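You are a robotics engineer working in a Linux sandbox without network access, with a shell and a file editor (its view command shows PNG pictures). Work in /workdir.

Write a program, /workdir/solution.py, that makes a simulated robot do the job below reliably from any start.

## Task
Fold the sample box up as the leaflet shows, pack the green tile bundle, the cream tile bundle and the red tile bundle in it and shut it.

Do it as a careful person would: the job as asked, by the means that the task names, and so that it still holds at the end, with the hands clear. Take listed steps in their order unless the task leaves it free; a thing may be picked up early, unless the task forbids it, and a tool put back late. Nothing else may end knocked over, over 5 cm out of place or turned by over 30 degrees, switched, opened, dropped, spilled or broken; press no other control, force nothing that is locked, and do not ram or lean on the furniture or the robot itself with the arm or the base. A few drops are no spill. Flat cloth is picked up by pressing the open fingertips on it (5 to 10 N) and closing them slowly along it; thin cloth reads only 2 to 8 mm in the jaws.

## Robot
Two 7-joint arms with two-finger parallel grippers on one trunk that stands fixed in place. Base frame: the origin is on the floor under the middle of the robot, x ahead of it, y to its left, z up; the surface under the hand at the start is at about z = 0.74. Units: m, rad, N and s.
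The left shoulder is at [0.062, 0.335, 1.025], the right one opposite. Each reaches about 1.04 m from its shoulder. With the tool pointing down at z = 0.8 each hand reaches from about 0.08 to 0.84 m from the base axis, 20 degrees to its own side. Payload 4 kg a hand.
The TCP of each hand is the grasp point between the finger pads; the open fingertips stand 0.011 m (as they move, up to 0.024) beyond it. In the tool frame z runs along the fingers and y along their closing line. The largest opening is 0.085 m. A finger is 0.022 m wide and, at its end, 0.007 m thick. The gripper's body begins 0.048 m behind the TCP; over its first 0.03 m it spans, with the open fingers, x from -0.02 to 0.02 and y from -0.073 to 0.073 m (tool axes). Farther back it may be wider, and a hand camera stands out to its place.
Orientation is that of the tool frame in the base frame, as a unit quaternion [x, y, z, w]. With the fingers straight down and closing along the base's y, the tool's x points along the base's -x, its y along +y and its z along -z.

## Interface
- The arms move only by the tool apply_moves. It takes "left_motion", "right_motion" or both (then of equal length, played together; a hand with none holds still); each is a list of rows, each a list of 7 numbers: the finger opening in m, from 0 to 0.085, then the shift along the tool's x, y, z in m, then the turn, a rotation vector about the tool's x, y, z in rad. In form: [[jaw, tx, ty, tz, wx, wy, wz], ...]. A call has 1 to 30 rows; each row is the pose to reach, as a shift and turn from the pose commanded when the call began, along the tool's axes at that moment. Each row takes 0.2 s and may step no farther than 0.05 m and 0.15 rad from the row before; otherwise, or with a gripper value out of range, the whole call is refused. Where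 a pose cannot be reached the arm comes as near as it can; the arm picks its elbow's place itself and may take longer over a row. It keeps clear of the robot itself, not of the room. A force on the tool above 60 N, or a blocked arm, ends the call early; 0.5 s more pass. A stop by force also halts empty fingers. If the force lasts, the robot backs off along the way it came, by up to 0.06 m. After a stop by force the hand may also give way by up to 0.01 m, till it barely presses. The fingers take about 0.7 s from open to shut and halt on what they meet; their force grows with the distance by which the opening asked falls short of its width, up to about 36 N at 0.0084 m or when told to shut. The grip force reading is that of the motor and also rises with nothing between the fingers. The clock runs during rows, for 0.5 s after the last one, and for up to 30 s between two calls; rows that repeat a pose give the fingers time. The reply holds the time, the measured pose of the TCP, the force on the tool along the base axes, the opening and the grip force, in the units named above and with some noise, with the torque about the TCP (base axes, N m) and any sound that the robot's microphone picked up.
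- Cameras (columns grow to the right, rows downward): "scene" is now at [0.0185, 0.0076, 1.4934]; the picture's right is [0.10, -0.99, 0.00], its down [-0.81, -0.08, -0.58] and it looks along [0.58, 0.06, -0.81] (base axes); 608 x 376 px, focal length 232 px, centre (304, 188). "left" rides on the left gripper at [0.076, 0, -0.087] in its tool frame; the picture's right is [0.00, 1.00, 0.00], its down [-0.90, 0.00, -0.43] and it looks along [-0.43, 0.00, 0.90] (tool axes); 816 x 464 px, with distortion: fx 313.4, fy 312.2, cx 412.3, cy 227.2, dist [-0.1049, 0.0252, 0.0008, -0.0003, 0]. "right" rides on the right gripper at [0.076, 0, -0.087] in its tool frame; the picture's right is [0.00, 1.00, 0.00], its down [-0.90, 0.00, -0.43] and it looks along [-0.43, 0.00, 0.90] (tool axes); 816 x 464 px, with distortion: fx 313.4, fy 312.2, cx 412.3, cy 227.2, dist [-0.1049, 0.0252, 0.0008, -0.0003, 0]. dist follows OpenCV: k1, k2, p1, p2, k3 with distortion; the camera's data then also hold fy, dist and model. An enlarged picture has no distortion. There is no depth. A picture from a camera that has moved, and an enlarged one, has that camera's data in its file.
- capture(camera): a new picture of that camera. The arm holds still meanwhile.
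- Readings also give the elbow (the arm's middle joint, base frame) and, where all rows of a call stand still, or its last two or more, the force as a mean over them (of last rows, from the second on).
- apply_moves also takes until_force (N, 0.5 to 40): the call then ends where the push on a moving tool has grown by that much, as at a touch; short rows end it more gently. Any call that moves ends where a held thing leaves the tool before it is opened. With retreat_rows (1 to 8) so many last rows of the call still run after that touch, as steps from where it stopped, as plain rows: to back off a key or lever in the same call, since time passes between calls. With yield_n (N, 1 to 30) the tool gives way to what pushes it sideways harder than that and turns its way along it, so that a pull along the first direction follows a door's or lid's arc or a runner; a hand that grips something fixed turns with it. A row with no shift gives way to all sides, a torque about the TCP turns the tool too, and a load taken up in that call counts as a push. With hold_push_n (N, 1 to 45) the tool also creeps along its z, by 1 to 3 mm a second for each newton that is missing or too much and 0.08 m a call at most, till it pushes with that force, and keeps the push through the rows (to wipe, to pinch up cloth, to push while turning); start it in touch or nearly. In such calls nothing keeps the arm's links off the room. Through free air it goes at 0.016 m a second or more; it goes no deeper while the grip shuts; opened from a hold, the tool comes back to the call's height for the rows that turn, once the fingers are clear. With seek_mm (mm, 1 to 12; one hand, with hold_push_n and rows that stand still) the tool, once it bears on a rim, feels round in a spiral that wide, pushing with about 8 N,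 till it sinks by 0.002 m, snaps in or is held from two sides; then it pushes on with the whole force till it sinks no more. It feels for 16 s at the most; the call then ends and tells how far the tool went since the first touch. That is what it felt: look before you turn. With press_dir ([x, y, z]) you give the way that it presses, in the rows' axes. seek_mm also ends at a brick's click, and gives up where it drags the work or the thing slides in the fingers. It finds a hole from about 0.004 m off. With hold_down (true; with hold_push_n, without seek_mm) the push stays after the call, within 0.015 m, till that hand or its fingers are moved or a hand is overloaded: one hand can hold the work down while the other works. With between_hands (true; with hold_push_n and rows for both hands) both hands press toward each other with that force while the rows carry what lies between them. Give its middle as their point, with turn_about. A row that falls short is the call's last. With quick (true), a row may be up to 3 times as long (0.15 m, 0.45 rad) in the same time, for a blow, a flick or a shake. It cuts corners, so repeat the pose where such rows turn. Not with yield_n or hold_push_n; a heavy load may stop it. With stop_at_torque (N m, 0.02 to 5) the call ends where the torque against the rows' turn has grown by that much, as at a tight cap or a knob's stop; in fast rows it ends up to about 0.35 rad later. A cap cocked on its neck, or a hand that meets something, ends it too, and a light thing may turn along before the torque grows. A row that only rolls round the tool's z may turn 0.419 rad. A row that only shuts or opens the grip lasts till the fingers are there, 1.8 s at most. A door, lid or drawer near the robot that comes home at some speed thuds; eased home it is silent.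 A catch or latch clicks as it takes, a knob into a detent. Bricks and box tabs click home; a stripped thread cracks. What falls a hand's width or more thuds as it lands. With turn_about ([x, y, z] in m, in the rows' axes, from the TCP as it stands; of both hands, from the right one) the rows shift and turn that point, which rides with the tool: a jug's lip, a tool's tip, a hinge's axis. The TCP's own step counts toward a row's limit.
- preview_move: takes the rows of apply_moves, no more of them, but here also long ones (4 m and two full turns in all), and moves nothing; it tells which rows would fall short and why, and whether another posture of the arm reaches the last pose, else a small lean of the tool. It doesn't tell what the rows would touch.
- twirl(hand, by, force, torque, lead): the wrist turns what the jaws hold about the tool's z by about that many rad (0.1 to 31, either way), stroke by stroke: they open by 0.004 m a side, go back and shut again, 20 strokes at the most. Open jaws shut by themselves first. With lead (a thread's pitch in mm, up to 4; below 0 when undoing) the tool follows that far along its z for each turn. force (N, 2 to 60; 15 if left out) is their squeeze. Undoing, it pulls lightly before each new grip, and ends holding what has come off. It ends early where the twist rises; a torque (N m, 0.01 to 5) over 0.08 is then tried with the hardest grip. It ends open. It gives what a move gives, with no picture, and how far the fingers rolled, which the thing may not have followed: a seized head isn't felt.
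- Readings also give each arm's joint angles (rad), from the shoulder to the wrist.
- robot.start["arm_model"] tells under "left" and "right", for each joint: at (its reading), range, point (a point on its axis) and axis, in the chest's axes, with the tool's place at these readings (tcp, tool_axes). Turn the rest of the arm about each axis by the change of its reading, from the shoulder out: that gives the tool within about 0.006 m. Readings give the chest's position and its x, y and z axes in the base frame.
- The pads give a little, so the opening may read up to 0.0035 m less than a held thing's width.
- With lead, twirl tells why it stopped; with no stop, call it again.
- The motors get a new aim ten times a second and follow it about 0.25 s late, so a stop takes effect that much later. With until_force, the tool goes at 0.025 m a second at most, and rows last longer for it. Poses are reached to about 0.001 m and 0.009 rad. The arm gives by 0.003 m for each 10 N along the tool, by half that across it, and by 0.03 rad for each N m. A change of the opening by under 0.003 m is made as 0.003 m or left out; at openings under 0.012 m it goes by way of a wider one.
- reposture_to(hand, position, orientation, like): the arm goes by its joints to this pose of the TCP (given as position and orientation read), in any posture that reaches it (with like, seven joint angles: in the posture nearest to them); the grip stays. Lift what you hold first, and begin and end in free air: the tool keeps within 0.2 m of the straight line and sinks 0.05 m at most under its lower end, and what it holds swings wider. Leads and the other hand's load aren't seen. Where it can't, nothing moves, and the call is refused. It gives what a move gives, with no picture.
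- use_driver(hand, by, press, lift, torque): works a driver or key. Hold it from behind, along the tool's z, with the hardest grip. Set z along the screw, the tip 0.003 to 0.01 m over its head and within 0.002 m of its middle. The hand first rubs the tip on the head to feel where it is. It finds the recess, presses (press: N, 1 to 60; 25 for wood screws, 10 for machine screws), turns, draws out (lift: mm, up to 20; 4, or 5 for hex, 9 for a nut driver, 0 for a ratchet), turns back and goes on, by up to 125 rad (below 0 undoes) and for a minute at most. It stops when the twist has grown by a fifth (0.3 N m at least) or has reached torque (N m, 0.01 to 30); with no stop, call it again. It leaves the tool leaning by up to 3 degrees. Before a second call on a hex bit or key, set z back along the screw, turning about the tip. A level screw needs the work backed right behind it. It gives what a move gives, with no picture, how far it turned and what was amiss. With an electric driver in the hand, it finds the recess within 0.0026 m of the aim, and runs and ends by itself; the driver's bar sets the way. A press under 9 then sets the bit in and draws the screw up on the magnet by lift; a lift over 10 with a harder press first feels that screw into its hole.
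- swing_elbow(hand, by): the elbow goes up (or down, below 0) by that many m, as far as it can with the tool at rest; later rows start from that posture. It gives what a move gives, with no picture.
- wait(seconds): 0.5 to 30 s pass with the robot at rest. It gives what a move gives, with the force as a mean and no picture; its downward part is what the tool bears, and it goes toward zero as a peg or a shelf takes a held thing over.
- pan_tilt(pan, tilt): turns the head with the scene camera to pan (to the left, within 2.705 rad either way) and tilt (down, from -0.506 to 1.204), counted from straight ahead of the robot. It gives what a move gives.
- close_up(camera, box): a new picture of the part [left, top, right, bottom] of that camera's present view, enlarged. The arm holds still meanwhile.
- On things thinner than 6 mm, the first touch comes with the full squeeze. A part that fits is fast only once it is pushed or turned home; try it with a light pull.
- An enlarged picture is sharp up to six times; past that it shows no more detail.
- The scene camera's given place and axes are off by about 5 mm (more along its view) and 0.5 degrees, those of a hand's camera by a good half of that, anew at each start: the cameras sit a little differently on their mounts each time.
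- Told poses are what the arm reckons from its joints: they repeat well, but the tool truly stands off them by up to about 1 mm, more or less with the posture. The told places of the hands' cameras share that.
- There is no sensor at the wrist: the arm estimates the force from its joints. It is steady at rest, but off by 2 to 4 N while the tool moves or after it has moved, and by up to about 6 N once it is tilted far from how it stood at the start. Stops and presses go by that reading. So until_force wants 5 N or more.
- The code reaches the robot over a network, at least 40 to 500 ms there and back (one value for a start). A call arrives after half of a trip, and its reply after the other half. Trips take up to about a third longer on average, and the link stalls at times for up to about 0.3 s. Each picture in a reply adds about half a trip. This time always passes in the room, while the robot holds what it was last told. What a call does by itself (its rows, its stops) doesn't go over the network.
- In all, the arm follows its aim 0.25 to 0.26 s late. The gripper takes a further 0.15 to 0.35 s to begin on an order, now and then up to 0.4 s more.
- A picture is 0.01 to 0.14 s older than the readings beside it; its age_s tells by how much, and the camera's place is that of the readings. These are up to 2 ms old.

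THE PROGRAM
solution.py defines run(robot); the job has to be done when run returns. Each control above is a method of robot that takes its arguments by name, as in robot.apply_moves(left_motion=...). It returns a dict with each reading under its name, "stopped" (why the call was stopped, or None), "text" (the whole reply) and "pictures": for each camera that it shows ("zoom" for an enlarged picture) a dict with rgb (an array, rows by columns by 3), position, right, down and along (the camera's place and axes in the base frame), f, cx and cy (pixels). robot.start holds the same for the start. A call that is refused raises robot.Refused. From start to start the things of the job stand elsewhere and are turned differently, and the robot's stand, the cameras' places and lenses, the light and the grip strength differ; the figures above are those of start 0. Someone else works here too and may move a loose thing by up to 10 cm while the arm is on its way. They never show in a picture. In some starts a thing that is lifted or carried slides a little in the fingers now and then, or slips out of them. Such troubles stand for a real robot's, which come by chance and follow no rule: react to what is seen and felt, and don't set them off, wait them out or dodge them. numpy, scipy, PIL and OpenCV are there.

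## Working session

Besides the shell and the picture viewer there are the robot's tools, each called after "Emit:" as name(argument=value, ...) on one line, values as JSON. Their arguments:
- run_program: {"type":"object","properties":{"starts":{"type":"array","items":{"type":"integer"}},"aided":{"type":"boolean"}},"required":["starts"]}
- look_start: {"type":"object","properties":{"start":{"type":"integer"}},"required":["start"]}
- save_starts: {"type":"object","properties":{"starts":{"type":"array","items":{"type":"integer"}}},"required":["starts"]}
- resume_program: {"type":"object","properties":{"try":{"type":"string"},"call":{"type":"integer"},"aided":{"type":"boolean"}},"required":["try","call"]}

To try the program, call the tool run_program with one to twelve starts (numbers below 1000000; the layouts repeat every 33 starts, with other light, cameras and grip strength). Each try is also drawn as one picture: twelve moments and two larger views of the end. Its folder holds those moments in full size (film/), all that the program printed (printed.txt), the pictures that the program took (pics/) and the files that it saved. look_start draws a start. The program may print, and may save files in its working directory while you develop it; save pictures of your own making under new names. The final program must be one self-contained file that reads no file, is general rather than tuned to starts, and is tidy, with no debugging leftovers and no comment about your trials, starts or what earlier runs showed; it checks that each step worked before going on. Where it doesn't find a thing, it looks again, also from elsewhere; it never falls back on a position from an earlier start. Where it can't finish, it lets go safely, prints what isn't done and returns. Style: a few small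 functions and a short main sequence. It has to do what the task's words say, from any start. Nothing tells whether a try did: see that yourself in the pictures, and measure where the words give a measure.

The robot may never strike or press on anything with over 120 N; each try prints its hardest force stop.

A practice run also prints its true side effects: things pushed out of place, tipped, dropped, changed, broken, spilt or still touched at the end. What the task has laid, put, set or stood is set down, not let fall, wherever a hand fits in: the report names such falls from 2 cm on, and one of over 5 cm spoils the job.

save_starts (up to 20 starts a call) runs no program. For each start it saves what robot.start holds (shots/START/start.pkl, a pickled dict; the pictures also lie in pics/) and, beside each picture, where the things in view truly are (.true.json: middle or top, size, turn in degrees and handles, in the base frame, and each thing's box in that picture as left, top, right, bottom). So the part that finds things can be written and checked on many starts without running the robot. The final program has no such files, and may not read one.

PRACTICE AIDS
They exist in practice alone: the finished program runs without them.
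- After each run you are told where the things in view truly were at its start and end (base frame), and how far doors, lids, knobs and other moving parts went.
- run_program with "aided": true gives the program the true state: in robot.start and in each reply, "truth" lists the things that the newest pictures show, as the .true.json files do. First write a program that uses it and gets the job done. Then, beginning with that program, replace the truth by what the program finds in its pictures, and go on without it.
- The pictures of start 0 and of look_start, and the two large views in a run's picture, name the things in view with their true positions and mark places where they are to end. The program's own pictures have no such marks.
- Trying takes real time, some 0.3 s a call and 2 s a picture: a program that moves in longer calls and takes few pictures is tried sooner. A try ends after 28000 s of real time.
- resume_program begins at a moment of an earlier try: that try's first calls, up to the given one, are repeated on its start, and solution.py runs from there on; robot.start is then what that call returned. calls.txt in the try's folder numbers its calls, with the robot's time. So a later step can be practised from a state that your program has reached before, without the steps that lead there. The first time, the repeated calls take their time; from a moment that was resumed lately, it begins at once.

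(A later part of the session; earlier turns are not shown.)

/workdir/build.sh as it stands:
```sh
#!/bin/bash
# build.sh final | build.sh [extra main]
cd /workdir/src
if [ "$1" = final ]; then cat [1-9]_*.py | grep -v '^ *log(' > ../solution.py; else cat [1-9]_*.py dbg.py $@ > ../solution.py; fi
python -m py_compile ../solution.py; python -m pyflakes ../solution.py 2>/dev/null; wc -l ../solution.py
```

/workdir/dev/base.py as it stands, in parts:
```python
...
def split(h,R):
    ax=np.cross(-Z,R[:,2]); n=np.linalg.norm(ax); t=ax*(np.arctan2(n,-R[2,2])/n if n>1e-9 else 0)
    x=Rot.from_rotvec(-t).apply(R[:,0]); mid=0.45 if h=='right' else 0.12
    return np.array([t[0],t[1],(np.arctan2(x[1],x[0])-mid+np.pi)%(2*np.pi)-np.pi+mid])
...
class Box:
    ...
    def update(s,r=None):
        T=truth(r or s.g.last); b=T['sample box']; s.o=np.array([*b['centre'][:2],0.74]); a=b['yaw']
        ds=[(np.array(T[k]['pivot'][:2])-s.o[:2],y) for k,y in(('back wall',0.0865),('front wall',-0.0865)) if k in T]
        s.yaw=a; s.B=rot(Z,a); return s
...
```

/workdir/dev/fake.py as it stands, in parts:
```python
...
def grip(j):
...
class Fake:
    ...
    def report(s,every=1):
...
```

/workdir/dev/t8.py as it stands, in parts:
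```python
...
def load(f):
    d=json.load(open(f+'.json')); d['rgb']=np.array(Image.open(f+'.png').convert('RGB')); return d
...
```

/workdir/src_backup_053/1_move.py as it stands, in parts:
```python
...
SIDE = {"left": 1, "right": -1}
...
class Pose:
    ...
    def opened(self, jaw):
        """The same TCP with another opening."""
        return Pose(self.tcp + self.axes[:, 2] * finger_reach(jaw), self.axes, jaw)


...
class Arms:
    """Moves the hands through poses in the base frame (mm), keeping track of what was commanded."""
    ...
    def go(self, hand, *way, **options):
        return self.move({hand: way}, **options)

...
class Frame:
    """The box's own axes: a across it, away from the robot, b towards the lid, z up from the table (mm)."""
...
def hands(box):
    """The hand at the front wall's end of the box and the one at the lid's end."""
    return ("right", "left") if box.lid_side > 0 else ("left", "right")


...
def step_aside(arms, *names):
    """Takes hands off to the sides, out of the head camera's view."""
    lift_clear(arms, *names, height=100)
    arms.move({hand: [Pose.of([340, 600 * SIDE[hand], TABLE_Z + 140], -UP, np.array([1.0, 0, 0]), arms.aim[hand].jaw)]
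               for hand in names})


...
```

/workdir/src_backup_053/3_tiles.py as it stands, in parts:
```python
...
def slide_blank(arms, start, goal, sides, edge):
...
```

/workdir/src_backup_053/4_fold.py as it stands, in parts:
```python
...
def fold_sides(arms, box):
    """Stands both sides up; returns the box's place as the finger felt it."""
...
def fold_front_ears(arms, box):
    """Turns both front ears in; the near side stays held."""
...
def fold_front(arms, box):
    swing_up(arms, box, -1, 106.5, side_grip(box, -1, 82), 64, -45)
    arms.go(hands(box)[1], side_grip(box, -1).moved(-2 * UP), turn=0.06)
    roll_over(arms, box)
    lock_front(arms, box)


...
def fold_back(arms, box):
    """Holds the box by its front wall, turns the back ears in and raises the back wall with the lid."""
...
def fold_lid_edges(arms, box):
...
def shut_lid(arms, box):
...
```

Emit:
run_program(starts=[25,26,27,28,29,30,31,32])

```text
start 25: the program ran to its end; ended at 795 s after 286 calls; force stops 0; side effects: none; picture: runs/055_start25/film.png
truly, at the start (base frame, m): sample box middle [0.61, 0.013, 0.741], turned -160.0 degrees; green tile bundle middle [0.669, 0.279, 0.749], turned -53.0 degrees; sample box inside top [0.611, 0.012, 0.743], turned -160.0 degrees; cream tile bundle middle [0.554, 0.417, 0.749], turned -36.0 degrees; red tile bundle middle [0.503, -0.413, 0.749], turned 114.0 degrees; sample box right back ear middle [0.548, -0.128, 0.741], turned to 0.0 degrees (shut 90.0, open 0.0); sample box right lid wing middle [0.596, -0.229, 0.741], turned to 0.0 degrees (shut 90.0, open 0.0); sample box inner wall middle [0.552, 0.173, 0.741], turned to -0.0 degrees (shut 90.0, open 0.0); sample box lid middle [0.685, -0.193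, 0.741], turned to 0.0 degrees (shut 90.0, open 0.0); sample box right side middle [0.509, -0.023, 0.741], turned to -0.0 degrees (shut 90.0, open 0.0); sample box back wall middle [0.649, -0.092, 0.741], turned to -0.0 degrees (shut 90.0, open 0.0); sample box wall top middle [0.562, 0.146, 0.741], turned to -0.0 degrees (shut 90.0, open 0.0); sample box front wall middle [0.571, 0.119, 0.741], turned to -0.0 degrees (shut 90.0, open 0.0); sample box right front ear middle [0.471, 0.082, 0.741], turned to -0.0 degrees (shut 90.0, open 0.0); sample box lid flap middle [0.72, -0.289, 0.741], turned to 0.0 degrees (shut 90.0, open 0.0); sample box left front ear middle [0.672, 0.156, 0.741], turned to -0.0 degrees (shut 90.0, open 0.0)
truly, at the end (base frame, m): sample box middle [0.474, 0.07, 0.741], turned 180.0 degrees; green tile bundle middle [0.505, 0.092, 0.752], turned -90.0 degrees; sample box inside top [0.474, 0.068, 0.743], turned 180.0 degrees; cream tile bundle middle [0.444, 0.091, 0.752], turned -90.0 degrees
truly, parts that move: sample box right back ear turns from 90 (shut) to 0 (open) degrees: 0 at the start, -40.5 to 145.8 on the way, 89.5 at the end; sample box right lid wing turns from 90 (shut) to 0 (open) degrees: 0 at the start, -0.1 to 160.7 on the way, 94.6 at the end; sample box inner wall turns from 90 (shut) to 0 (open) degrees: -0 at the start, -0 to 108.2 on the way, 90.4 at the end; sample box lid turns from 90 (shut) to 0 (open) degrees: 0 at the start, -2.1 to 93.6 on the way, 93.6 at the end; sample box right side turns from 90 (shut) to 0 (open) degrees: -0 at the start, -0.4 to 149.8 on the way, 89.6 at the end; sample box back wall turns from 90 (shut) to 0 (open) degrees: -0 at the start, -1.7 to 90.5 on the way, 88.7 at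 the end; sample box wall top turns from 90 (shut) to 0 (open) degrees: -0 at the start, -0 to 98.2 on the way, 88.9 at the end; sample box front wall turns from 90 (shut) to 0 (open) degrees: -0 at the start, -0 to 90.6 on the way, 89.4 at the end
The box is folded, packed and shut.

start 26: the program ran to its end; ended at 153 s after 81 calls; force stops 0; side effects: none; picture: runs/055_start26/film.png
truly, at the start (base frame, m): sample box middle [0.663, -0.06, 0.741], turned 174.0 degrees; green tile bundle middle [0.845, 0.181, 0.749], turned -108.0 degrees; sample box inside top [0.662, -0.062, 0.743], turned 174.0 degrees; cream tile bundle middle [0.73, 0.237, 0.749], turned 117.0 degrees; red tile bundle middle [0.585, -0.474, 0.749], turned -171.0 degrees; sample box right lid wing middle [0.544, -0.272, 0.741], turned to 0.0 degrees (shut 90.0, open 0.0); sample box right back ear middle [0.545, -0.161, 0.741], turned to 0.0 degrees (shut 90.0, open 0.0); sample box lid middle [0.641, -0.278, 0.741], turned to 0.0 degrees (shut 90.0, open 0.0); sample box right front ear middle [0.567, 0.062, 0.741], turned to -0.0 degrees (shut 90.0, open 0.0); sample box lid flap middle [0.631, -0.38, 0.741], turned to 0.0 degrees (shut 90.0, open 0.0); sample box back wall middle [0.652, -0.172, 0.741], turned to -0.0 degrees (shut 90.0, open 0.0); sample box right side middle [0.556, -0.05, 0.741], turned to -0.0 degrees (shut 90.0, open 0.0); sample box inner wall middle [0.679, 0.109, 0.741], turned to -0.0 degrees (shut 90.0, open 0.0); sample box wall top middle [0.676, 0.08, 0.741], turned to -0.0 degrees (shut 90.0, open 0.0); sample box left lid wing middle [0.737, -0.291, 0.741], turned to 0.0 degrees (shut 90.0, open 0.0); sample box front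 wall middle [0.673, 0.052, 0.741], turned to -0.0 degrees (shut 90.0, open 0.0)
truly, at the end (base frame, m): sample box middle [0.575, 0.07, 0.741], turned -178.0 degrees; green tile bundle middle [0.845, 0.181, 0.749], turned -108.0 degrees; sample box inside top [0.575, 0.068, 0.743], turned -178.0 degrees; cream tile bundle middle [0.725, 0.334, 0.749], turned 117.0 degrees; sample box left back ear middle [0.683, -0.039, 0.751], turned to 0.1 degrees (shut 90.0, open 0.0); sample box left side middle [0.68, 0.073, 0.751], turned to 21.9 degrees (shut 90.0, open 0.0); sample box back wall middle [0.578, -0.042, 0.742], turned to 0.0 degrees (shut 90.0, open 0.0); sample box left lid wing middle [0.678, -0.15, 0.742], turned to 1.3 degrees (shut 90.0, open 0.0); sample box left front ear middle [0.677, 0.185, 0.752], turned to 1.2 degrees (shut 90.0, open 0.0); sample box lid middle [0.581, -0.149, 0.742], turned to -0.0 degrees (shut 90.0, open 0.0); sample box right side middle [0.492, 0.068, 0.767], turned to 87.3 degrees (shut 90.0, open 0.0); sample box right back ear middle [0.489, -0.043, 0.767], turned to -13.3 degrees (shut 90.0, open 0.0); sample box front wall middle [0.572, 0.182, 0.742], turned to 0.3 degrees (shut 90.0, open 0.0); sample box wall top middle [0.571, 0.211, 0.742], turned to 0.0 degrees (shut 90.0, open 0.0); sample box right front ear middle [0.482, 0.179, 0.767], turned to -13.3 degrees (shut 90.0, open 0.0); sample box inner wall middle [0.57, 0.24, 0.742], turned to 0.0 degrees (shut 90.0, open 0.0)
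truly, parts that move: sample box right lid wing turns from 90 (shut) to 0 (open) degrees: 0 at the start, 0 to 0 on the way, 0 at the end; sample box right back ear turns from 90 (shut) to 0 (open) degrees: 0 at the start, -27.9 to 0.1 on the way, -13.3 at the end; sample box lid turns from 90 (shut) to 0 (open) degrees: 0 at the start, -0.1 to 0 on the way, -0 at the end; sample box right front ear turns from 90 (shut) to 0 (open) degrees: -0 at the start, -27.9 to -0 on the way, -13.3 at the end; sample box lid flap turns from 90 (shut) to 0 (open) degrees: 0 at the start, 0 to 0 on the way, 0 at the end; sample box back wall turns from 90 (shut) to 0 (open) degrees: -0 at the start, -0 to 13 on the way, 0 at the end; sample box right side turns from 90 (shut) to 0 (open) degrees: -0 at the start, -0.5 to 146.7 on the way, 87.3 at the end; sample box inner wall turns from 90 (shut) to 0 (open) degrees: -0 at the start, -0 to -0 on the way, 0 at the end
The right hand could not be taken clear: the right hand can't reach its place
Stopped because the right hand can't reach its place. Not done: folding the box, packing the tile bundles, shutting the lid.

start 27: the program ran to its end; ended at 726 s after 276 calls; force stops 0; side effects: none; picture: runs/055_start27/film.png
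truly, at the start (base frame, m): sample box middle [0.573, 0.073, 0.741], turned -171.0 degrees; green tile bundle middle [0.854, 0.324, 0.749], turned 88.0 degrees; sample box inside top [0.574, 0.071, 0.743], turned -171.0 degrees; cream tile bundle middle [0.453, 0.341, 0.749], turned 39.0 degrees; red tile bundle middle [0.572, -0.436, 0.749], turned -88.0 degrees; sample box inner wall middle [0.545, 0.24, 0.741], turned to -0.0 degrees (shut 90.0, open 0.0); sample box wall top middle [0.55, 0.212, 0.741], turned to -0.0 degrees (shut 90.0, open 0.0); sample box right lid wing middle [0.514, -0.163, 0.741], turned to 0.0 degrees (shut 90.0, open 0.0); sample box right front ear middle [0.449, 0.166, 0.741], turned to -0.0 degrees (shut 90.0, open 0.0); sample box front wall middle [0.555, 0.184, 0.741], turned to -0.0 degrees (shut 90.0, open 0.0); sample box right back ear middle [0.486, -0.055, 0.741], turned to 0.0 degrees (shut 90.0, open 0.0); sample box lid middle [0.609, -0.143, 0.741], turned to 0.0 degrees (shut 90.0, open 0.0); sample box left front ear middle [0.66, 0.201, 0.741], turned to -0.0 degrees (shut 90.0, open 0.0); sample box right side middle [0.468, 0.055, 0.741], turned to -0.0 degrees (shut 90.0, open 0.0); sample box back wall middle [0.592, -0.038, 0.741], turned to -0.0 degrees (shut 90.0, open 0.0); sample box lid flap middle [0.626, -0.244, 0.741], turned to 0.0 degrees (shut 90.0, open 0.0)
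truly, at the end (base frame, m): sample box middle [0.478, 0.073, 0.741], turned 180.0 degrees; green tile bundle middle [0.506, 0.094, 0.752], turned 91.0 degrees; sample box inside top [0.478, 0.071, 0.743], turned 180.0 degrees; cream tile bundle middle [0.445, 0.094, 0.752], turned 1.0 degrees
truly, parts that move: sample box inner wall turns from 90 (shut) to 0 (open) degrees: -0 at the start, -0 to 108.3 on the way, 91.5 at the end; sample box wall top turns from 90 (shut) to 0 (open) degrees: -0 at the start, -0 to 97.8 on the way, 87.7 at the end; sample box right lid wing turns from 90 (shut) to 0 (open) degrees: 0 at the start, 0 to 160.4 on the way, 94.9 at the end; sample box right front ear turns from 90 (shut) to 0 (open) degrees: -0 at the start, -37.1 to 149.5 on the way, 89.6 at the end; sample box front wall turns from 90 (shut) to 0 (open) degrees: -0 at the start, -0 to 90.6 on the way, 89.4 at the end; sample box right back ear turns from 90 (shut) to 0 (open) degrees: 0 at the start, -37.1 to 148.2 on the way, 89.5 at the end; sample box lid turns from 90 (shut) to 0 (open) degrees: 0 at the start, -1.9 to 93.8 on the way, 93.8 at the end; sample box left front ear turns from 90 (shut) to 0 (open) degrees: -0 at the start, -27.9 to 143.5 on the way, 89.6 at the end
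The box is folded, packed and shut.

start 28: the program ran to its end; ended at 770 s after 278 calls; force stops 0; side effects: none; picture: runs/055_start28/film.png
truly, at the start (base frame, m): sample box middle [0.536, -0.075, 0.741], turned -26.0 degrees; green tile bundle middle [0.453, 0.371, 0.749], turned 170.0 degrees; sample box inside top [0.537, -0.074, 0.743], turned -26.0 degrees; cream tile bundle middle [0.605, 0.429, 0.749], turned -114.0 degrees; red tile bundle middle [0.451, -0.377, 0.749], turned -44.0 degrees; sample box front wall middle [0.487, -0.176, 0.741], turned to -0.0 degrees (shut 90.0, open 0.0); sample box wall top middle [0.475, -0.202, 0.741], turned to -0.0 degrees (shut 90.0, open 0.0); sample box inner wall middle [0.462, -0.228, 0.741], turned to -0.0 degrees (shut 90.0, open 0.0); sample box right front ear middle [0.583, -0.223, 0.741], turned to -0.0 degrees (shut 90.0, open 0.0); sample box left front ear middle [0.391, -0.13, 0.741], turned to -0.0 degrees (shut 90.0, open 0.0); sample box right side middle [0.633, -0.122, 0.741], turned to -0.0 degrees (shut 90.0, open 0.0); sample box lid flap middle [0.677, 0.214, 0.741], turned to 0.0 degrees (shut 90.0, open 0.0); sample box left lid wing middle [0.547, 0.167, 0.741], turned to 0.0 degrees (shut 90.0, open 0.0); sample box left side middle [0.44, -0.029, 0.741], turned to -0.0 degrees (shut 90.0, open 0.0); sample box back wall middle [0.586, 0.025, 0.741], turned to -0.0 degrees (shut 90.0, open 0.0); sample box right back ear middle [0.682, -0.022, 0.741], turned to 0.0 degrees (shut 90.0, open 0.0)
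truly, at the end (base frame, m): sample box middle [0.425, -0.071, 0.741], turned 0.0 degrees; green tile bundle middle [0.461, -0.092, 0.752], turned 180.0 degrees; sample box inside top [0.425, -0.069, 0.743], turned 0.0 degrees; cream tile bundle middle [0.401, -0.092, 0.752], turned -90.0 degrees
truly, parts that move: sample box front wall turns from 90 (shut) to 0 (open) degrees: -0 at the start, -0 to 90.5 on the way, 89.5 at the end; sample box wall top turns from 90 (shut) to 0 (open) degrees: -0 at the start, -0 to 98.1 on the way, 92.5 at the end; sample box inner wall turns from 90 (shut) to 0 (open) degrees: -0 at the start, -0 to 107.9 on the way, 86.7 at the end; sample box right front ear turns from 90 (shut) to 0 (open) degrees: -0 at the start, -33.4 to 147.4 on the way, 89.6 at the end; sample box left front ear turns from 90 (shut) to 0 (open) degrees: -0 at the start, -28.8 to 147.8 on the way, 89.6 at the end; sample box right side turns from 90 (shut) to 0 (open) degrees: -0 at the start, -0 to 148.1 on the way, 89.6 at the end; sample box lid flap turns from 90 (shut) to 0 (open) degrees: 0 at the start, 0 to 102.4 on the way, 85.8 at the end; sample box left lid wing turns from 90 (shut) to 0 (open) degrees: 0 at the start, 0 to 159 on the way, 95.1 at the end
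The box is folded, packed and shut.

start 29: the program ran to its end; ended at 690 s after 279 calls; force stops 0; side effects: none; picture: runs/055_start29/film.png
truly, at the start (base frame, m): sample box middle [0.529, 0.063, 0.741], turned 14.0 degrees; green tile bundle middle [0.627, 0.485, 0.749], turned 30.0 degrees; sample box inside top [0.528, 0.064, 0.743], turned 14.0 degrees; cream tile bundle middle [0.761, 0.361, 0.749], turned -22.0 degrees; red tile bundle middle [0.703, 0.098, 0.749], turned 78.0 degrees; sample box lid flap middle [0.451, 0.375, 0.741], turned to 0.0 degrees (shut 90.0, open 0.0); sample box left front ear middle [0.452, -0.073, 0.741], turned to -0.0 degrees (shut 90.0, open 0.0); sample box left side middle [0.425, 0.036, 0.741], turned to -0.0 degrees (shut 90.0, open 0.0); sample box front wall middle [0.556, -0.046, 0.741], turned to -0.0 degrees (shut 90.0, open 0.0); sample box wall top middle [0.563, -0.074, 0.741], turned to -0.0 degrees (shut 90.0, open 0.0); sample box inner wall middle [0.57, -0.102, 0.741], turned to -0.0 degrees (shut 90.0, open 0.0); sample box lid middle [0.475, 0.275, 0.741], turned to 0.0 degrees (shut 90.0, open 0.0); sample box right lid wing middle [0.569, 0.302, 0.741], turned to 0.0 degrees (shut 90.0, open 0.0); sample box left lid wing middle [0.381, 0.255, 0.741], turned to 0.0 degrees (shut 90.0, open 0.0); sample box right front ear middle [0.66, -0.021, 0.741], turned to -0.0 degrees (shut 90.0, open 0.0); sample box left back ear middle [0.398, 0.145, 0.741], turned to 0.0 degrees (shut 90.0, open 0.0)
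truly, at the end (base frame, m): sample box middle [0.474, -0.071, 0.741], turned 0.0 degrees; green tile bundle middle [0.503, -0.093, 0.752], turned 0.0 degrees; sample box inside top [0.474, -0.07, 0.743], turned 0.0 degrees; cream tile bundle middle [0.443, -0.092, 0.752], turned 0.0 degrees; red tile bundle middle [0.472, -0.031, 0.752], turned 0.0 degrees
truly, parts that move: sample box lid flap turns from 90 (shut) to 0 (open) degrees: 0 at the start, 0 to 101.1 on the way, 85.4 at the end; sample box left front ear turns from 90 (shut) to 0 (open) degrees: -0 at the start, -28.3 to 150.7 on the way, 89.6 at the end; sample box left side turns from 90 (shut) to 0 (open) degrees: -0 at the start, -0.6 to 146.9 on the way, 89.6 at the end; sample box front wall turns from 90 (shut) to 0 (open) degrees: -0 at the start, -0 to 90.6 on the way, 89.5 at the end; sample box wall top turns from 90 (shut) to 0 (open) degrees: -0 at the start, -0.1 to 98.2 on the way, 92.7 at the end; sample box inner wall turns from 90 (shut) to 0 (open) degrees: -0 at the start, -0 to 108.4 on the way, 86.5 at the end; sample box lid turns from 90 (shut) to 0 (open) degrees: 0 at the start, -1.7 to 94.3 on the way, 94.3 at the end; sample box right lid wing turns from 90 (shut) to 0 (open) degrees: 0 at the start, 0 to 158 on the way, 94.1 at the end
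The box is folded, packed and shut.

start 30: the program ran to its end; ended at 131 s after 68 calls; force stops 0; side effects: none; picture: runs/055_start30/film.png
truly, at the start (base frame, m): sample box middle [0.654, 0.19, 0.741], turned 167.0 degrees; green tile bundle middle [0.739, 0.431, 0.749], turned 79.0 degrees; sample box inside top [0.654, 0.188, 0.743], turned 167.0 degrees; cream tile bundle middle [0.639, 0.45, 0.749], turned 71.0 degrees; red tile bundle middle [0.819, -0.201, 0.749], turned 168.0 degrees; sample box right front ear middle [0.575, 0.324, 0.741], turned to -0.0 degrees (shut 90.0, open 0.0); sample box right lid wing middle [0.51, -0.005, 0.741], turned to 0.0 degrees (shut 90.0, open 0.0); sample box right side middle [0.55, 0.214, 0.741], turned to -0.0 degrees (shut 90.0, open 0.0); sample box wall top middle [0.686, 0.327, 0.741], turned to -0.0 degrees (shut 90.0, open 0.0); sample box inner wall middle [0.692, 0.355, 0.741], turned to -0.0 degrees (shut 90.0, open 0.0); sample box front wall middle [0.679, 0.299, 0.741], turned to -0.0 degrees (shut 90.0, open 0.0); sample box right back ear middle [0.525, 0.105, 0.741], turned to 0.0 degrees (shut 90.0, open 0.0); sample box lid middle [0.605, -0.024, 0.741], turned to 0.0 degrees (shut 90.0, open 0.0); sample box lid flap middle [0.582, -0.123, 0.741], turned to 0.0 degrees (shut 90.0, open 0.0); sample box back wall middle [0.629, 0.08, 0.741], turned to -0.0 degrees (shut 90.0, open 0.0); sample box left front ear middle [0.784, 0.275, 0.741], turned to -0.0 degrees (shut 90.0, open 0.0)
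truly, at the end (base frame, m): sample box middle [0.571, 0.072, 0.741], turned -179.0 degrees; green tile bundle middle [0.739, 0.431, 0.749], turned 79.0 degrees; sample box inside top [0.571, 0.071, 0.743], turned -179.0 degrees; cream tile bundle middle [0.633, 0.53, 0.749], turned 71.0 degrees; red tile bundle middle [0.819, -0.201, 0.749], turned 168.0 degrees; sample box left back ear middle [0.678, -0.039, 0.751], turned to 0.1 degrees (shut 90.0, open 0.0); sample box left side middle [0.677, 0.073, 0.751], turned to 21.8 degrees (shut 90.0, open 0.0); sample box back wall middle [0.573, -0.04, 0.741], turned to 0.0 degrees (shut 90.0, open 0.0); sample box left lid wing middle [0.67, -0.149, 0.742], turned to 1.4 degrees (shut 90.0, open 0.0); sample box left front ear middle [0.675, 0.186, 0.752], turned to 1.2 degrees (shut 90.0, open 0.0); sample box lid middle [0.574, -0.147, 0.741], turned to -0.0 degrees (shut 90.0, open 0.0); sample box right side middle [0.489, 0.071, 0.767], turned to 87.3 degrees (shut 90.0, open 0.0); sample box right back ear middle [0.483, -0.04, 0.767], turned to -13.2 degrees (shut 90.0, open 0.0); sample box front wall middle [0.57, 0.184, 0.742], turned to 0.3 degrees (shut 90.0, open 0.0); sample box wall top middle [0.57, 0.213, 0.742], turned to 0.0 degrees (shut 90.0, open 0.0); sample box right front ear middle [0.481, 0.183, 0.767], turned to -13.2 degrees (shut 90.0, open 0.0)
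truly, parts that move: sample box right front ear turns from 90 (shut) to 0 (open) degrees: -0 at the start, -27.9 to -0 on the way, -13.2 at the end; sample box right lid wing turns from 90 (shut) to 0 (open) degrees: 0 at the start, 0 to 0 on the way, 0 at the end; sample box right side turns from 90 (shut) to 0 (open) degrees: -0 at the start, -0.4 to 146.8 on the way, 87.3 at the end; sample box wall top turns from 90 (shut) to 0 (open) degrees: -0 at the start, -0 to -0 on the way, 0 at the end; sample box inner wall turns from 90 (shut) to 0 (open) degrees: -0 at the start, -0 to 0.1 on the way, 0 at the end; sample box front wall turns from 90 (shut) to 0 (open) degrees: -0 at the start, -0 to 2.6 on the way, 0.3 at the end; sample box right back ear turns from 90 (shut) to 0 (open) degrees: 0 at the start, -27.9 to 0.1 on the way, -13.2 at the end; sample box lid turns from 90 (shut) to 0 (open) degrees: 0 at the start, -0.1 to 0 on the way, -0 at the end
The right hand could not be taken clear: the right hand can't reach its place
Stopped because the right hand can't reach its place. Not done: folding the box, packing the tile bundles, shutting the lid.

start 31: the program ran to its end; ended at 172 s after 88 calls; force stops 0; side effects: none; picture: runs/055_start31/film.png
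truly, at the start (base frame, m): sample box middle [0.683, 0.217, 0.741], turned 166.0 degrees; green tile bundle middle [0.722, 0.506, 0.749], turned 153.0 degrees; sample box inside top [0.682, 0.216, 0.743], turned 166.0 degrees; cream tile bundle middle [0.819, 0.421, 0.749], turned 20.0 degrees; red tile bundle middle [0.915, -0.238, 0.749], turned 180.0 degrees; sample box right lid wing middle [0.535, 0.024, 0.741], turned to 0.0 degrees (shut 90.0, open 0.0); sample box right front ear middle [0.606, 0.352, 0.741], turned to -0.0 degrees (shut 90.0, open 0.0); sample box right side middle [0.579, 0.243, 0.741], turned to -0.0 degrees (shut 90.0, open 0.0); sample box lid flap middle [0.605, -0.095, 0.741], turned to 0.0 degrees (shut 90.0, open 0.0); sample box right back ear middle [0.552, 0.134, 0.741], turned to 0.0 degrees (shut 90.0, open 0.0); sample box lid middle [0.63, 0.004, 0.741], turned to 0.0 degrees (shut 90.0, open 0.0); sample box front wall middle [0.71, 0.326, 0.741], turned to -0.0 degrees (shut 90.0, open 0.0); sample box wall top middle [0.717, 0.354, 0.741], turned to -0.0 degrees (shut 90.0, open 0.0); sample box inner wall middle [0.724, 0.382, 0.741], turned to -0.0 degrees (shut 90.0, open 0.0); sample box back wall middle [0.656, 0.108, 0.741], turned to -0.0 degrees (shut 90.0, open 0.0); sample box left lid wing middle [0.723, -0.022, 0.741], turned to 0.0 degrees (shut 90.0, open 0.0)
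truly, at the end (base frame, m): sample box middle [0.625, 0.07, 0.742], turned -178.0 degrees; green tile bundle middle [0.722, 0.506, 0.749], turned 153.0 degrees; sample box inside top [0.625, 0.068, 0.743], turned -178.0 degrees; cream tile bundle middle [0.897, 0.386, 0.749], turned 26.0 degrees; red tile bundle middle [0.915, -0.238, 0.749], turned 180.0 degrees; sample box left back ear middle [0.734, -0.038, 0.751], turned to 0.1 degrees (shut 90.0, open 0.0); sample box left side middle [0.731, 0.073, 0.751], turned to 21.8 degrees (shut 90.0, open 0.0); sample box back wall middle [0.629, -0.043, 0.741], turned to -0.0 degrees (shut 90.0, open 0.0); sample box left lid wing middle [0.73, -0.149, 0.742], turned to 1.3 degrees (shut 90.0, open 0.0); sample box left front ear middle [0.726, 0.186, 0.752], turned to 1.2 degrees (shut 90.0, open 0.0); sample box right side middle [0.542, 0.067, 0.767], turned to 86.8 degrees (shut 90.0, open 0.0); sample box right back ear middle [0.54, -0.045, 0.767], turned to -12.8 degrees (shut 90.0, open 0.0); sample box lid middle [0.633, -0.15, 0.741], turned to 0.0 degrees (shut 90.0, open 0.0); sample box front wall middle [0.621, 0.182, 0.742], turned to 0.3 degrees (shut 90.0, open 0.0); sample box wall top middle [0.62, 0.211, 0.742], turned to 0.2 degrees (shut 90.0, open 0.0); sample box right front ear middle [0.532, 0.178, 0.767], turned to -12.8 degrees (shut 90.0, open 0.0)
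truly, parts that move: sample box right lid wing turns from 90 (shut) to 0 (open) degrees: 0 at the start, 0 to 0.2 on the way, 0 at the end; sample box right front ear turns from 90 (shut) to 0 (open) degrees: -0 at the start, -27.3 to 0.1 on the way, -12.8 at the end; sample box right side turns from 90 (shut) to 0 (open) degrees: -0 at the start, -0 to 146 on the way, 86.8 at the end; sample box lid flap turns from 90 (shut) to 0 (open) degrees: 0 at the start, 0 to 0 on the way, 0 at the end; sample box right back ear turns from 90 (shut) to 0 (open) degrees: 0 at the start, -27.2 to 0.1 on the way, -12.8 at the end; sample box lid turns from 90 (shut) to 0 (open) degrees: 0 at the start, -0.1 to 0 on the way, 0 at the end; sample box front wall turns from 90 (shut) to 0 (open) degrees: -0 at the start, -0 to 2.7 on the way, 0.3 at the end; sample box wall top turns from 90 (shut) to 0 (open) degrees: -0 at the start, -0 to 0.2 on the way, 0.2 at the end
The right hand could not be taken clear: the right hand can't reach its place
Stopped because the right hand can't reach its place. Not done: folding the box, packing the tile bundles, shutting the lid.

start 32: the program ran to its end; ended at 647 s after 269 calls; force stops 0; side effects: none; picture: runs/055_start32/film.png
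truly, at the start (base frame, m): sample box middle [0.658, 0.109, 0.741], turned 169.0 degrees; green tile bundle middle [0.71, 0.413, 0.749], turned -111.0 degrees; sample box inside top [0.657, 0.108, 0.743], turned 169.0 degrees; cream tile bundle middle [0.508, 0.341, 0.749], turned 63.0 degrees; red tile bundle middle [0.78, -0.273, 0.749], turned 170.0 degrees; sample box right lid wing middle [0.519, -0.09, 0.741], turned to 0.0 degrees (shut 90.0, open 0.0); sample box lid middle [0.614, -0.106, 0.741], turned to 0.0 degrees (shut 90.0, open 0.0); sample box lid flap middle [0.594, -0.206, 0.741], turned to 0.0 degrees (shut 90.0, open 0.0); sample box right back ear middle [0.531, 0.021, 0.741], turned to 0.0 degrees (shut 90.0, open 0.0); sample box back wall middle [0.635, -0.001, 0.741], turned to -0.0 degrees (shut 90.0, open 0.0); sample box left lid wing middle [0.709, -0.128, 0.741], turned to 0.0 degrees (shut 90.0, open 0.0); sample box right front ear middle [0.575, 0.241, 0.741], turned to -0.0 degrees (shut 90.0, open 0.0); sample box left back ear middle [0.741, -0.021, 0.741], turned to 0.0 degrees (shut 90.0, open 0.0); sample box inner wall middle [0.691, 0.276, 0.741], turned to -0.0 degrees (shut 90.0, open 0.0); sample box wall top middle [0.685, 0.248, 0.741], turned to -0.0 degrees (shut 90.0, open 0.0); sample box front wall middle [0.68, 0.219, 0.741], turned to -0.0 degrees (shut 90.0, open 0.0)
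truly, at the end (base frame, m): sample box middle [0.525, 0.07, 0.741], turned -180.0 degrees; green tile bundle middle [0.557, 0.092, 0.752], turned -90.0 degrees; sample box inside top [0.525, 0.069, 0.743], turned -180.0 degrees; cream tile bundle middle [0.497, 0.092, 0.752], turned 0.0 degrees
truly, parts that move: sample box right lid wing turns from 90 (shut) to 0 (open) degrees: 0 at the start, -0.2 to 160.4 on the way, 94.6 at the end; sample box lid turns from 90 (shut) to 0 (open) degrees: 0 at the start, -2.6 to 94.5 on the way, 94.5 at the end; sample box lid flap turns from 90 (shut) to 0 (open) degrees: 0 at the start, 0 to 100.6 on the way, 85.3 at the end; sample box right back ear turns from 90 (shut) to 0 (open) degrees: 0 at the start, -32.2 to 146 on the way, 89.5 at the end; sample box back wall turns from 90 (shut) to 0 (open) degrees: -0 at the start, -1.7 to 90.5 on the way, 87.8 at the end; sample box left lid wing turns from 90 (shut) to 0 (open) degrees: 0 at the start, 0 to 157.4 on the way, 93.8 at the end; sample box right front ear turns from 90 (shut) to 0 (open) degrees: -0 at the start, -32.2 to 146.5 on the way, 89.6 at the end; sample box left back ear turns from 90 (shut) to 0 (open) degrees: 0 at the start, -27.9 to 146.3 on the way, 89.5 at the end
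The box is folded, packed and shut.
```

View /workdir/runs/055_start31/film.png

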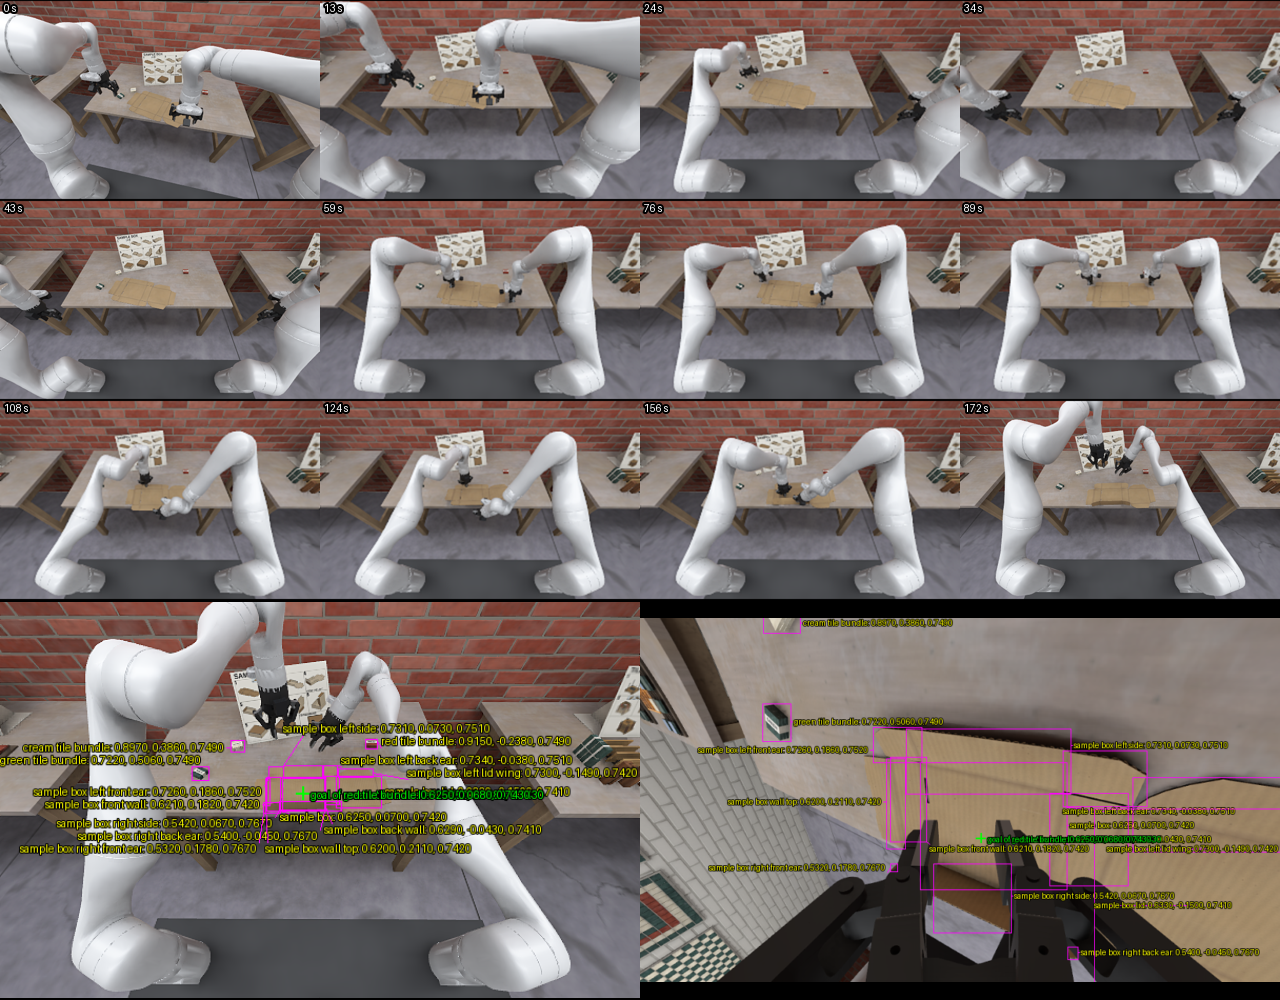

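```bash
cd /workdir && ls dev shots | head -100 | tr '\n' ' '; tail -8 runs/055_start26/calls.txt; python - <<'E'
import pickle,numpy as np,glob
f=sorted(glob.glob('/workdir/shots/*/start.pkl'))[0]
s=pickle.load(open(f,'rb'))
m=s['arm_model']['right']
print(m.keys() if isinstance(m,dict) else type(m))
print(m)
E
```

```text
dev: b.sh base.py chk.py core.py dbg.py e1.py e2.py e3.py e4.py fake.py fold.py layouts.py lid.py m1.py m2.py m3.py m4.py m5.py m6.py see.py sum.sh t1.py t10.py t2.py t3.py t4.py t5.py t6.py t7.py t8.py t9.py two.png util.py v.py  shots: 0 1 10 11 12 13 14 15 16 17 18 19 2 3 33 34 35 4 5 54 56 6 66 67 68 69 7 70 71 72 73 74 75 76 77 78 79 8 80 81 87 89 9 74 137.5 s wait
75 140.1 s apply_moves
76 141.9 s apply_moves
77 145.3 s apply_moves
78 147.2 s apply_moves
79 149.2 s apply_moves
80 151.8 s apply_moves
81 152.8 s apply_moves
dict_keys(['at', 'range', 'point', 'axis', 'slides', 'tcp', 'tool_axes'])
{'at': [0.03299, 0.60877, -0.6367, 1.36572, 0.3625, 1.28491, 2.45446], 'range': [[-3.05433, 3.05433], [-2.19911, 2.19911], [-3.05433, 3.05433], [0.03491, 2.53073], [-3.05433, 3.05433], [-2.04204, 2.04204], [-3.05433, 3.05433]], 'point': [[0.06, -0.33, -0.1284], [0.0602, -0.3354, 0.0], [0.1806, -0.3378, 0.1726], [0.2976, -0.3288, 0.3473], [0.4491, -0.1973, 0.2905], [0.5277, -0.1328, 0.2605], [0.5274, -0.1328, 0.093]], 'axis': [[0.0, 0.0, 1.0], [-0.033, 0.9995, 0.0], [-0.5716, -0.0189, -0.8203], [-0.514, 0.7875, 0.3401], [-0.7426, -0.607, 0.2832], [-0.6329, 0.7742, -0.0001], [0.0009, 0.0009, 1.0]], 'slides': [False, False, False, False, False, False, False], 'tcp': [0.5273, -0.133, -0.049], 'tool_axes': [[-1.0, 0.0018, 0.0009], [0.0018, 1.0, -0.0009], [-0.0009, -0.0009, -1.0]]}
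```

```bash
cd /workdir && cat dev/fake.py dev/layouts.py dev/chk.py | head -150
```

```text
# ideal stand-in for the robot: checks reach and clearances of planned moves
import numpy as np, inspect, collections
from scipy.spatial.transform import Rotation as Rot
from scipy.spatial import cKDTree
def reach(j): return np.sqrt(57.5**2-(j/2-5.5)**2)-33.2
def boxpts(x,y,z,d=7):
    g=[np.linspace(a,b,max(2,int((b-a)/d)+1)) for a,b in(x,y,z)]
    P=np.stack(np.meshgrid(*g,indexing='ij'),-1); m=np.ones(P.shape[:3],bool); m[1:-1,1:-1,1:-1]=False
    return P[m]
def cyl(r,z0,z1):
    a=np.linspace(0,2*np.pi,24,endpoint=False); return np.array([[r*np.cos(t),r*np.sin(t),z] for t in a for z in np.arange(z0,z1+1,12)])
BODY=np.vstack([boxpts((-19.5,19.5),(-64,64),(-80,-62)),boxpts((-55,0),(-20,20),(-126,-83)),boxpts((62,100),(-22,22),(-121,-81)),boxpts((0,85),(-45,45),(-181,-146)),cyl(38,-94,-50),cyl(45,-350,-94)])
def grip(j):
    t=reach(j); h=j/2; out=[BODY]
    for s in(1,-1):
        parts=[boxpts((-11,11),(h,h+6.5),(t-7,t),4),boxpts((-11,11),(h,h+12.5),(t-37,t-7),5)]
        for k in np.linspace(0,1,4): parts.append(boxpts((-14.5,14.5),(h,h+12.5+19.5*k),(t-37-11*k-.1,t-37-11*k)))
        for k in np.linspace(0,1,7):
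            z=(t-48)+k*(-65-(t-48)); y=(h+32)+k*(64-h-32); parts.append(boxpts((-19.5,19.5),(max(0,y-30),y),(z-.1,z)))
        out.append(np.vstack(parts)*[1,s,1])
    return np.vstack(out)
SH={'left':np.array([62,335,1025.]),'right':np.array([62,-335,1025.])}
class Fake:
    class Refused(Exception): pass
    def __init__(s):
        R=Rot.from_quat([0,1,0,0]).as_matrix()
        s.p={'left':np.array([521,348,1010.]),'right':np.array([527,-133,976.])}; s.R={'left':R,'right':R}; s.j={'left':85,'right':85}
        s.t=0; s.rec=[]; s.start=s.reply(); s.calls=0
    def reply(s):
        r={'time_s':s.t,'stopped':None,'text':'','pictures':{}}
        for h in s.p:
            r.update({h+'_position':s.p[h]/1000,h+'_orientation':Rot.from_matrix(s.R[h]).as_quat(),h+'_gripper_width':s.j[h]/1000,h+'_force':[0,0,0],h+'_joint angles':[0]*6+[-2.8 if h=='left' else 2.45]})
        return r
    def wait(s,seconds): s.t+=seconds; return s.reply()
    def apply_moves(s,left_motion=None,right_motion=None,**kw):
        tag=[f.function for f in inspect.stack(0) if f.function not in('apply_moves','send','move','go','through','lift_clear','<module>','release','press','pinch')]+['main']; tag=tag[0]
        M={h:m for h,m in(('left',left_motion),('right',right_motion)) if m}; base={h:(s.p[h],s.R[h]) for h in M}; s.calls+=1
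        for i in range(len(next(iter(M.values())))):
            for h,m in M.items():
                r=np.array(m[i]); p=base[h][0]+base[h][1]@r[1:4]*1000; R=base[h][1]@Rot.from_rotvec(r[4:]).as_matrix()
                assert np.linalg.norm(p-s.p[h])<=50 and Rot.from_matrix(s.R[h].T@R).magnitude()<=0.15 and 0<=r[0]<=0.085,(tag,r)
                s.p[h],s.R[h],s.j[h]=p,R,r[0]*1000
            s.t+=0.2; s.rec.append((tag,{h:(s.p[h],s.R[h],s.j[h]) for h in s.p},list(M)))
        s.t+=0.8; return s.reply()
    def report(s,every=1):
        out=collections.OrderedDict(); last=None; n=0
        for tag,st,moving in s.rec[::every]:
            if tag!=last: n+=1; last=tag
            o=out.setdefault((n,tag),dict(lo=999,hi=0,mast=999,j6=0,gap=999,low=999,j7=0))
            P={h:p+grip(j)@R.T for h,(p,R,j) in st.items()}
            for h in moving:
                p,R,j=st[h]; w=p-310*R[:,2]; v=w-SH[h]; d=np.linalg.norm(v); u=v/d
                o['lo']=min(o['lo'],d); o['hi']=max(o['hi'],d); o['mast']=min(o['mast'],np.hypot(*w[:2]))
                k=(421**2-314**2+d*d)/(2*d); up=np.array([0,0,1])-u*u[2]; e=SH[h]+u*k+up/np.linalg.norm(up)*np.sqrt(max(0,421**2-k*k))
                f=(w-e)/np.linalg.norm(w-e); o['j6']=max(o['j6'],np.degrees(np.arccos(f@R[:,2])))
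                x0=f-R[:,2]*(f@R[:,2]); o['j7']=max(o['j7'],np.degrees(np.arccos(np.clip(x0@R[:,0]/np.linalg.norm(x0),-1,1))))
                o['low']=min(o['low'],(P[h][(P[h]-p)@R[:,2]<reach(j)-36][:,2]).min()-740)
            o['gap']=min(o['gap'],cKDTree(P['left']).query(P['right'],distance_upper_bound=300)[0].min())
        for (n,tag),o in out.items():
            bad=o['lo']<255 or o['hi']>725 or o['mast']<165 or o['j6']>112 or o['gap']<12 or o['low']<8 or o['j7']>165
            print('  !' if bad else '   ',f'{tag:16}',' '.join(f'{k}={v:.0f}' for k,v in o.items()))
def load():
    g={}; exec(open('/workdir/solution.py').read(),g)
    g['log']=lambda *a,**k:None; g['snap']=lambda *a,**k:None; g['print']=lambda *a,**k:None
    def feel(arms,hand,pose,way,reach=14): arms.go(hand,pose); return -2.5 if reach==14 else 3.5
    g['feel']=feel
    return g
import json,glob,numpy as np,cv2
EDGE=[336,421,428,433,384,421,430,388,423,428,426,430,427,436,374,330,376,334,428,350]
half=[(78,-193),(80,-141),(122,-141),(131,-121),(132.8,-83),(132.8,83),(131,121),(122,141),(78.5,141),(89.5,146.5),(109.5,166.5),(122,191.5),(122,280),(77,295),(73,300.6),(61,344)]
OUT=np.array(half+[(-a,b) for a,b in half[::-1]],float)
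def things(s):
    T={}
    for f in glob.glob(f'/workdir/shots/{s}/pics/*.true.json'):
        for t in json.load(open(f))['things']: T[t['name']]=t
    return T
def pose(s):
    b=things(s)['sample box']; return np.array(b['centre'][:2])*1000,np.radians(b['yaw'])
def outline(c,h):
    R=np.array([[np.cos(h),-np.sin(h)],[np.sin(h),np.cos(h)]]); return c+OUT@R.T
if __name__=='__main__':
  ims=[]
  for s in range(20):
    im=np.full((190,320,3),255,np.uint8); px=lambda P:np.round(np.stack([160-np.asarray(P)[...,1]/4,190-(np.asarray(P)[...,0]-250)/4],-1)).astype(np.int32)
    c,h=pose(s); cv2.fillPoly(im,[px(outline(c,h))],(140,190,220))
    ls=1 if np.cos(h)>0 else -1
    cv2.polylines(im,[px(outline(np.array([EDGE[s]+90,-70*ls]),0 if ls>0 else np.pi))],True,(0,0,0))
    cv2.line(im,tuple(px([EDGE[s],640])),tuple(px([EDGE[s],-640])),(120,120,120))
    for n,t in things(s).items():
        col={'g':(0,160,0),'c':(0,200,220),'r':(0,0,220)}.get(n[0]) if 'tile' in n else ((200,0,0) if 'leaf' in n else None)
        if col is None or 'centre' not in t or 'goal' in n: continue
        a=np.radians(t['yaw']); R=np.array([[np.cos(a),-np.sin(a)],[np.sin(a),np.cos(a)]])
        cv2.fillPoly(im,[px(np.array(t['centre'][:2])*1000+(np.array([[1,1],[1,-1],[-1,-1],[-1,1]])*np.array(t['size'][:2])*500)@R.T)],col)
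    cv2.putText(im,str(s),(3,15),0,0.5,(0,0,0)); cv2.rectangle(im,(0,0),(319,189),(0,0,0)); ims.append(im)
  cv2.imwrite('/tmp/a.png',np.vstack([np.hstack(ims[i:i+4]) for i in range(0,20,4)]))
import sys; sys.path.insert(0,'/workdir/dev')
from fake import *
g=load(); g['feel']=lambda arms,hand,pose,way,reach=14:(arms.go(hand,pose),3.5)[1]
g['pinch']=lambda arms,hand,grip,*a:arms.go(hand,grip); g['lid_slope']=lambda *a:0; g['Arms'].look=lambda *a:None
globals().update({k:v for k,v in g.items() if k not in('reach','grip','SH')})
for edge in map(int,sys.argv[1:]):
    r=Fake(); arms=Arms(r); arms.clicks=1; box=Frame(edge+90,70,-np.pi/2); front,back=hands(box)
    step_aside(arms,*SIDE); slide_blank(arms,box,box,(1,1),edge)
    fold_sides(arms,box); fold_front_ears(arms,box); fold_front(arms,box); fold_back(arms,box); fold_lid_edges(arms,box); step_aside(arms,*SIDE); shut_lid(arms,box)
    print(edge,round(r.t),r.calls); r.report(3)
```

```bash
cd /workdir && ./build.sh && cat > dev/chk.py <<'E'
import sys; sys.path.insert(0,'/workdir/dev')
from fake import *
g=load(); g['feel']=lambda arms,hand,pose,way,reach=14:(arms.go(hand,pose),3.5)[1]
g['pinch']=lambda arms,hand,ready,grip,*a:arms.go(hand,ready,grip.opened(ready.jaw),grip); g['lid_slope']=lambda *a:0; g['Arms'].look=lambda *a:None
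globals().update({k:v for k,v in g.items() if k not in('reach','grip','SH')})
for edge in map(int,sys.argv[1:]):
    r=Fake(); arms=Arms(r); arms.clicks=1; box=Frame(edge+90,70,-np.pi/2); front,back=hands(box)
    step_aside(arms,*SIDE); slide_blank(arms,box,box,(1,1),edge)
    fold_sides(arms,box); fold_front_ears(arms,box); fold_front(arms,box); fold_back(arms,box); fold_lid_edges(arms,box); step_aside(arms,*SIDE); shut_lid(arms,box)
    print(edge,round(r.t),r.calls); r.report(3)
E
python dev/chk.py 435 535 > /tmp/o.txt; python - <<'E'
L=open('/tmp/o.txt').read().split('\n')
import re
i=[k for k,l in enumerate(L) if l.startswith('535')][0]
for a,b in zip(L[1:i],L[i+1:]):
    print(a[:21],re.search(r'hi=\d+',a).group(),b[21:])
E
```

```text
1231 ../solution.pyTraceback (most recent call last):
  File "<stdin>", line 3, in <module>
IndexError: list index out of range
```

```bash
cd /workdir && python dev/chk.py 435 2>&1 | tail -20
```

```text
    fold_back        lo=475 hi=517 mast=597 j6=78 gap=101 low=92 j7=59
    <lambda>         lo=581 hi=605 mast=774 j6=84 gap=253 low=69 j7=44
    twist            lo=551 hi=580 mast=742 j6=76 gap=239 low=93 j7=130
    <lambda>         lo=382 hi=567 mast=632 j6=82 gap=281 low=88 j7=91
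    twist            lo=373 hi=417 mast=608 j6=74 gap=238 low=92 j7=75
    <lambda>         lo=460 hi=513 mast=714 j6=82 gap=297 low=121 j7=56
    twist            lo=466 hi=496 mast=552 j6=65 gap=226 low=36 j7=50
    let_go           lo=502 hi=509 mast=547 j6=47 gap=999 low=56 j7=21
    fold_lid_edges   lo=526 hi=536 mast=530 j6=49 gap=175 low=28 j7=17
    overfold_wing    lo=357 hi=611 mast=446 j6=60 gap=28 low=48 j7=28
    fold_lid_edges   lo=525 hi=528 mast=529 j6=36 gap=81 low=26 j7=13
    step_aside       lo=371 hi=538 mast=467 j6=49 gap=63 low=136 j7=44
    shut_lid         lo=435 hi=478 mast=689 j6=68 gap=999 low=50 j7=63
    <lambda>         lo=411 hi=426 mast=617 j6=60 gap=999 low=35 j7=154
    raise_lid        lo=409 hi=654 mast=470 j6=98 gap=82 low=60 j7=143
    swing_lid_over   lo=463 hi=525 mast=569 j6=87 gap=132 low=10 j7=79
    tuck_flap        lo=469 hi=523 mast=535 j6=67 gap=87 low=51 j7=63
    press_lid_home   lo=533 hi=549 mast=528 j6=44 gap=104 low=72 j7=22
    shut_lid         lo=487 hi=556 mast=527 j6=68 gap=106 low=76 j7=60
    step_aside       lo=388 hi=510 mast=514 j6=66 gap=999 low=120 j7=53
```

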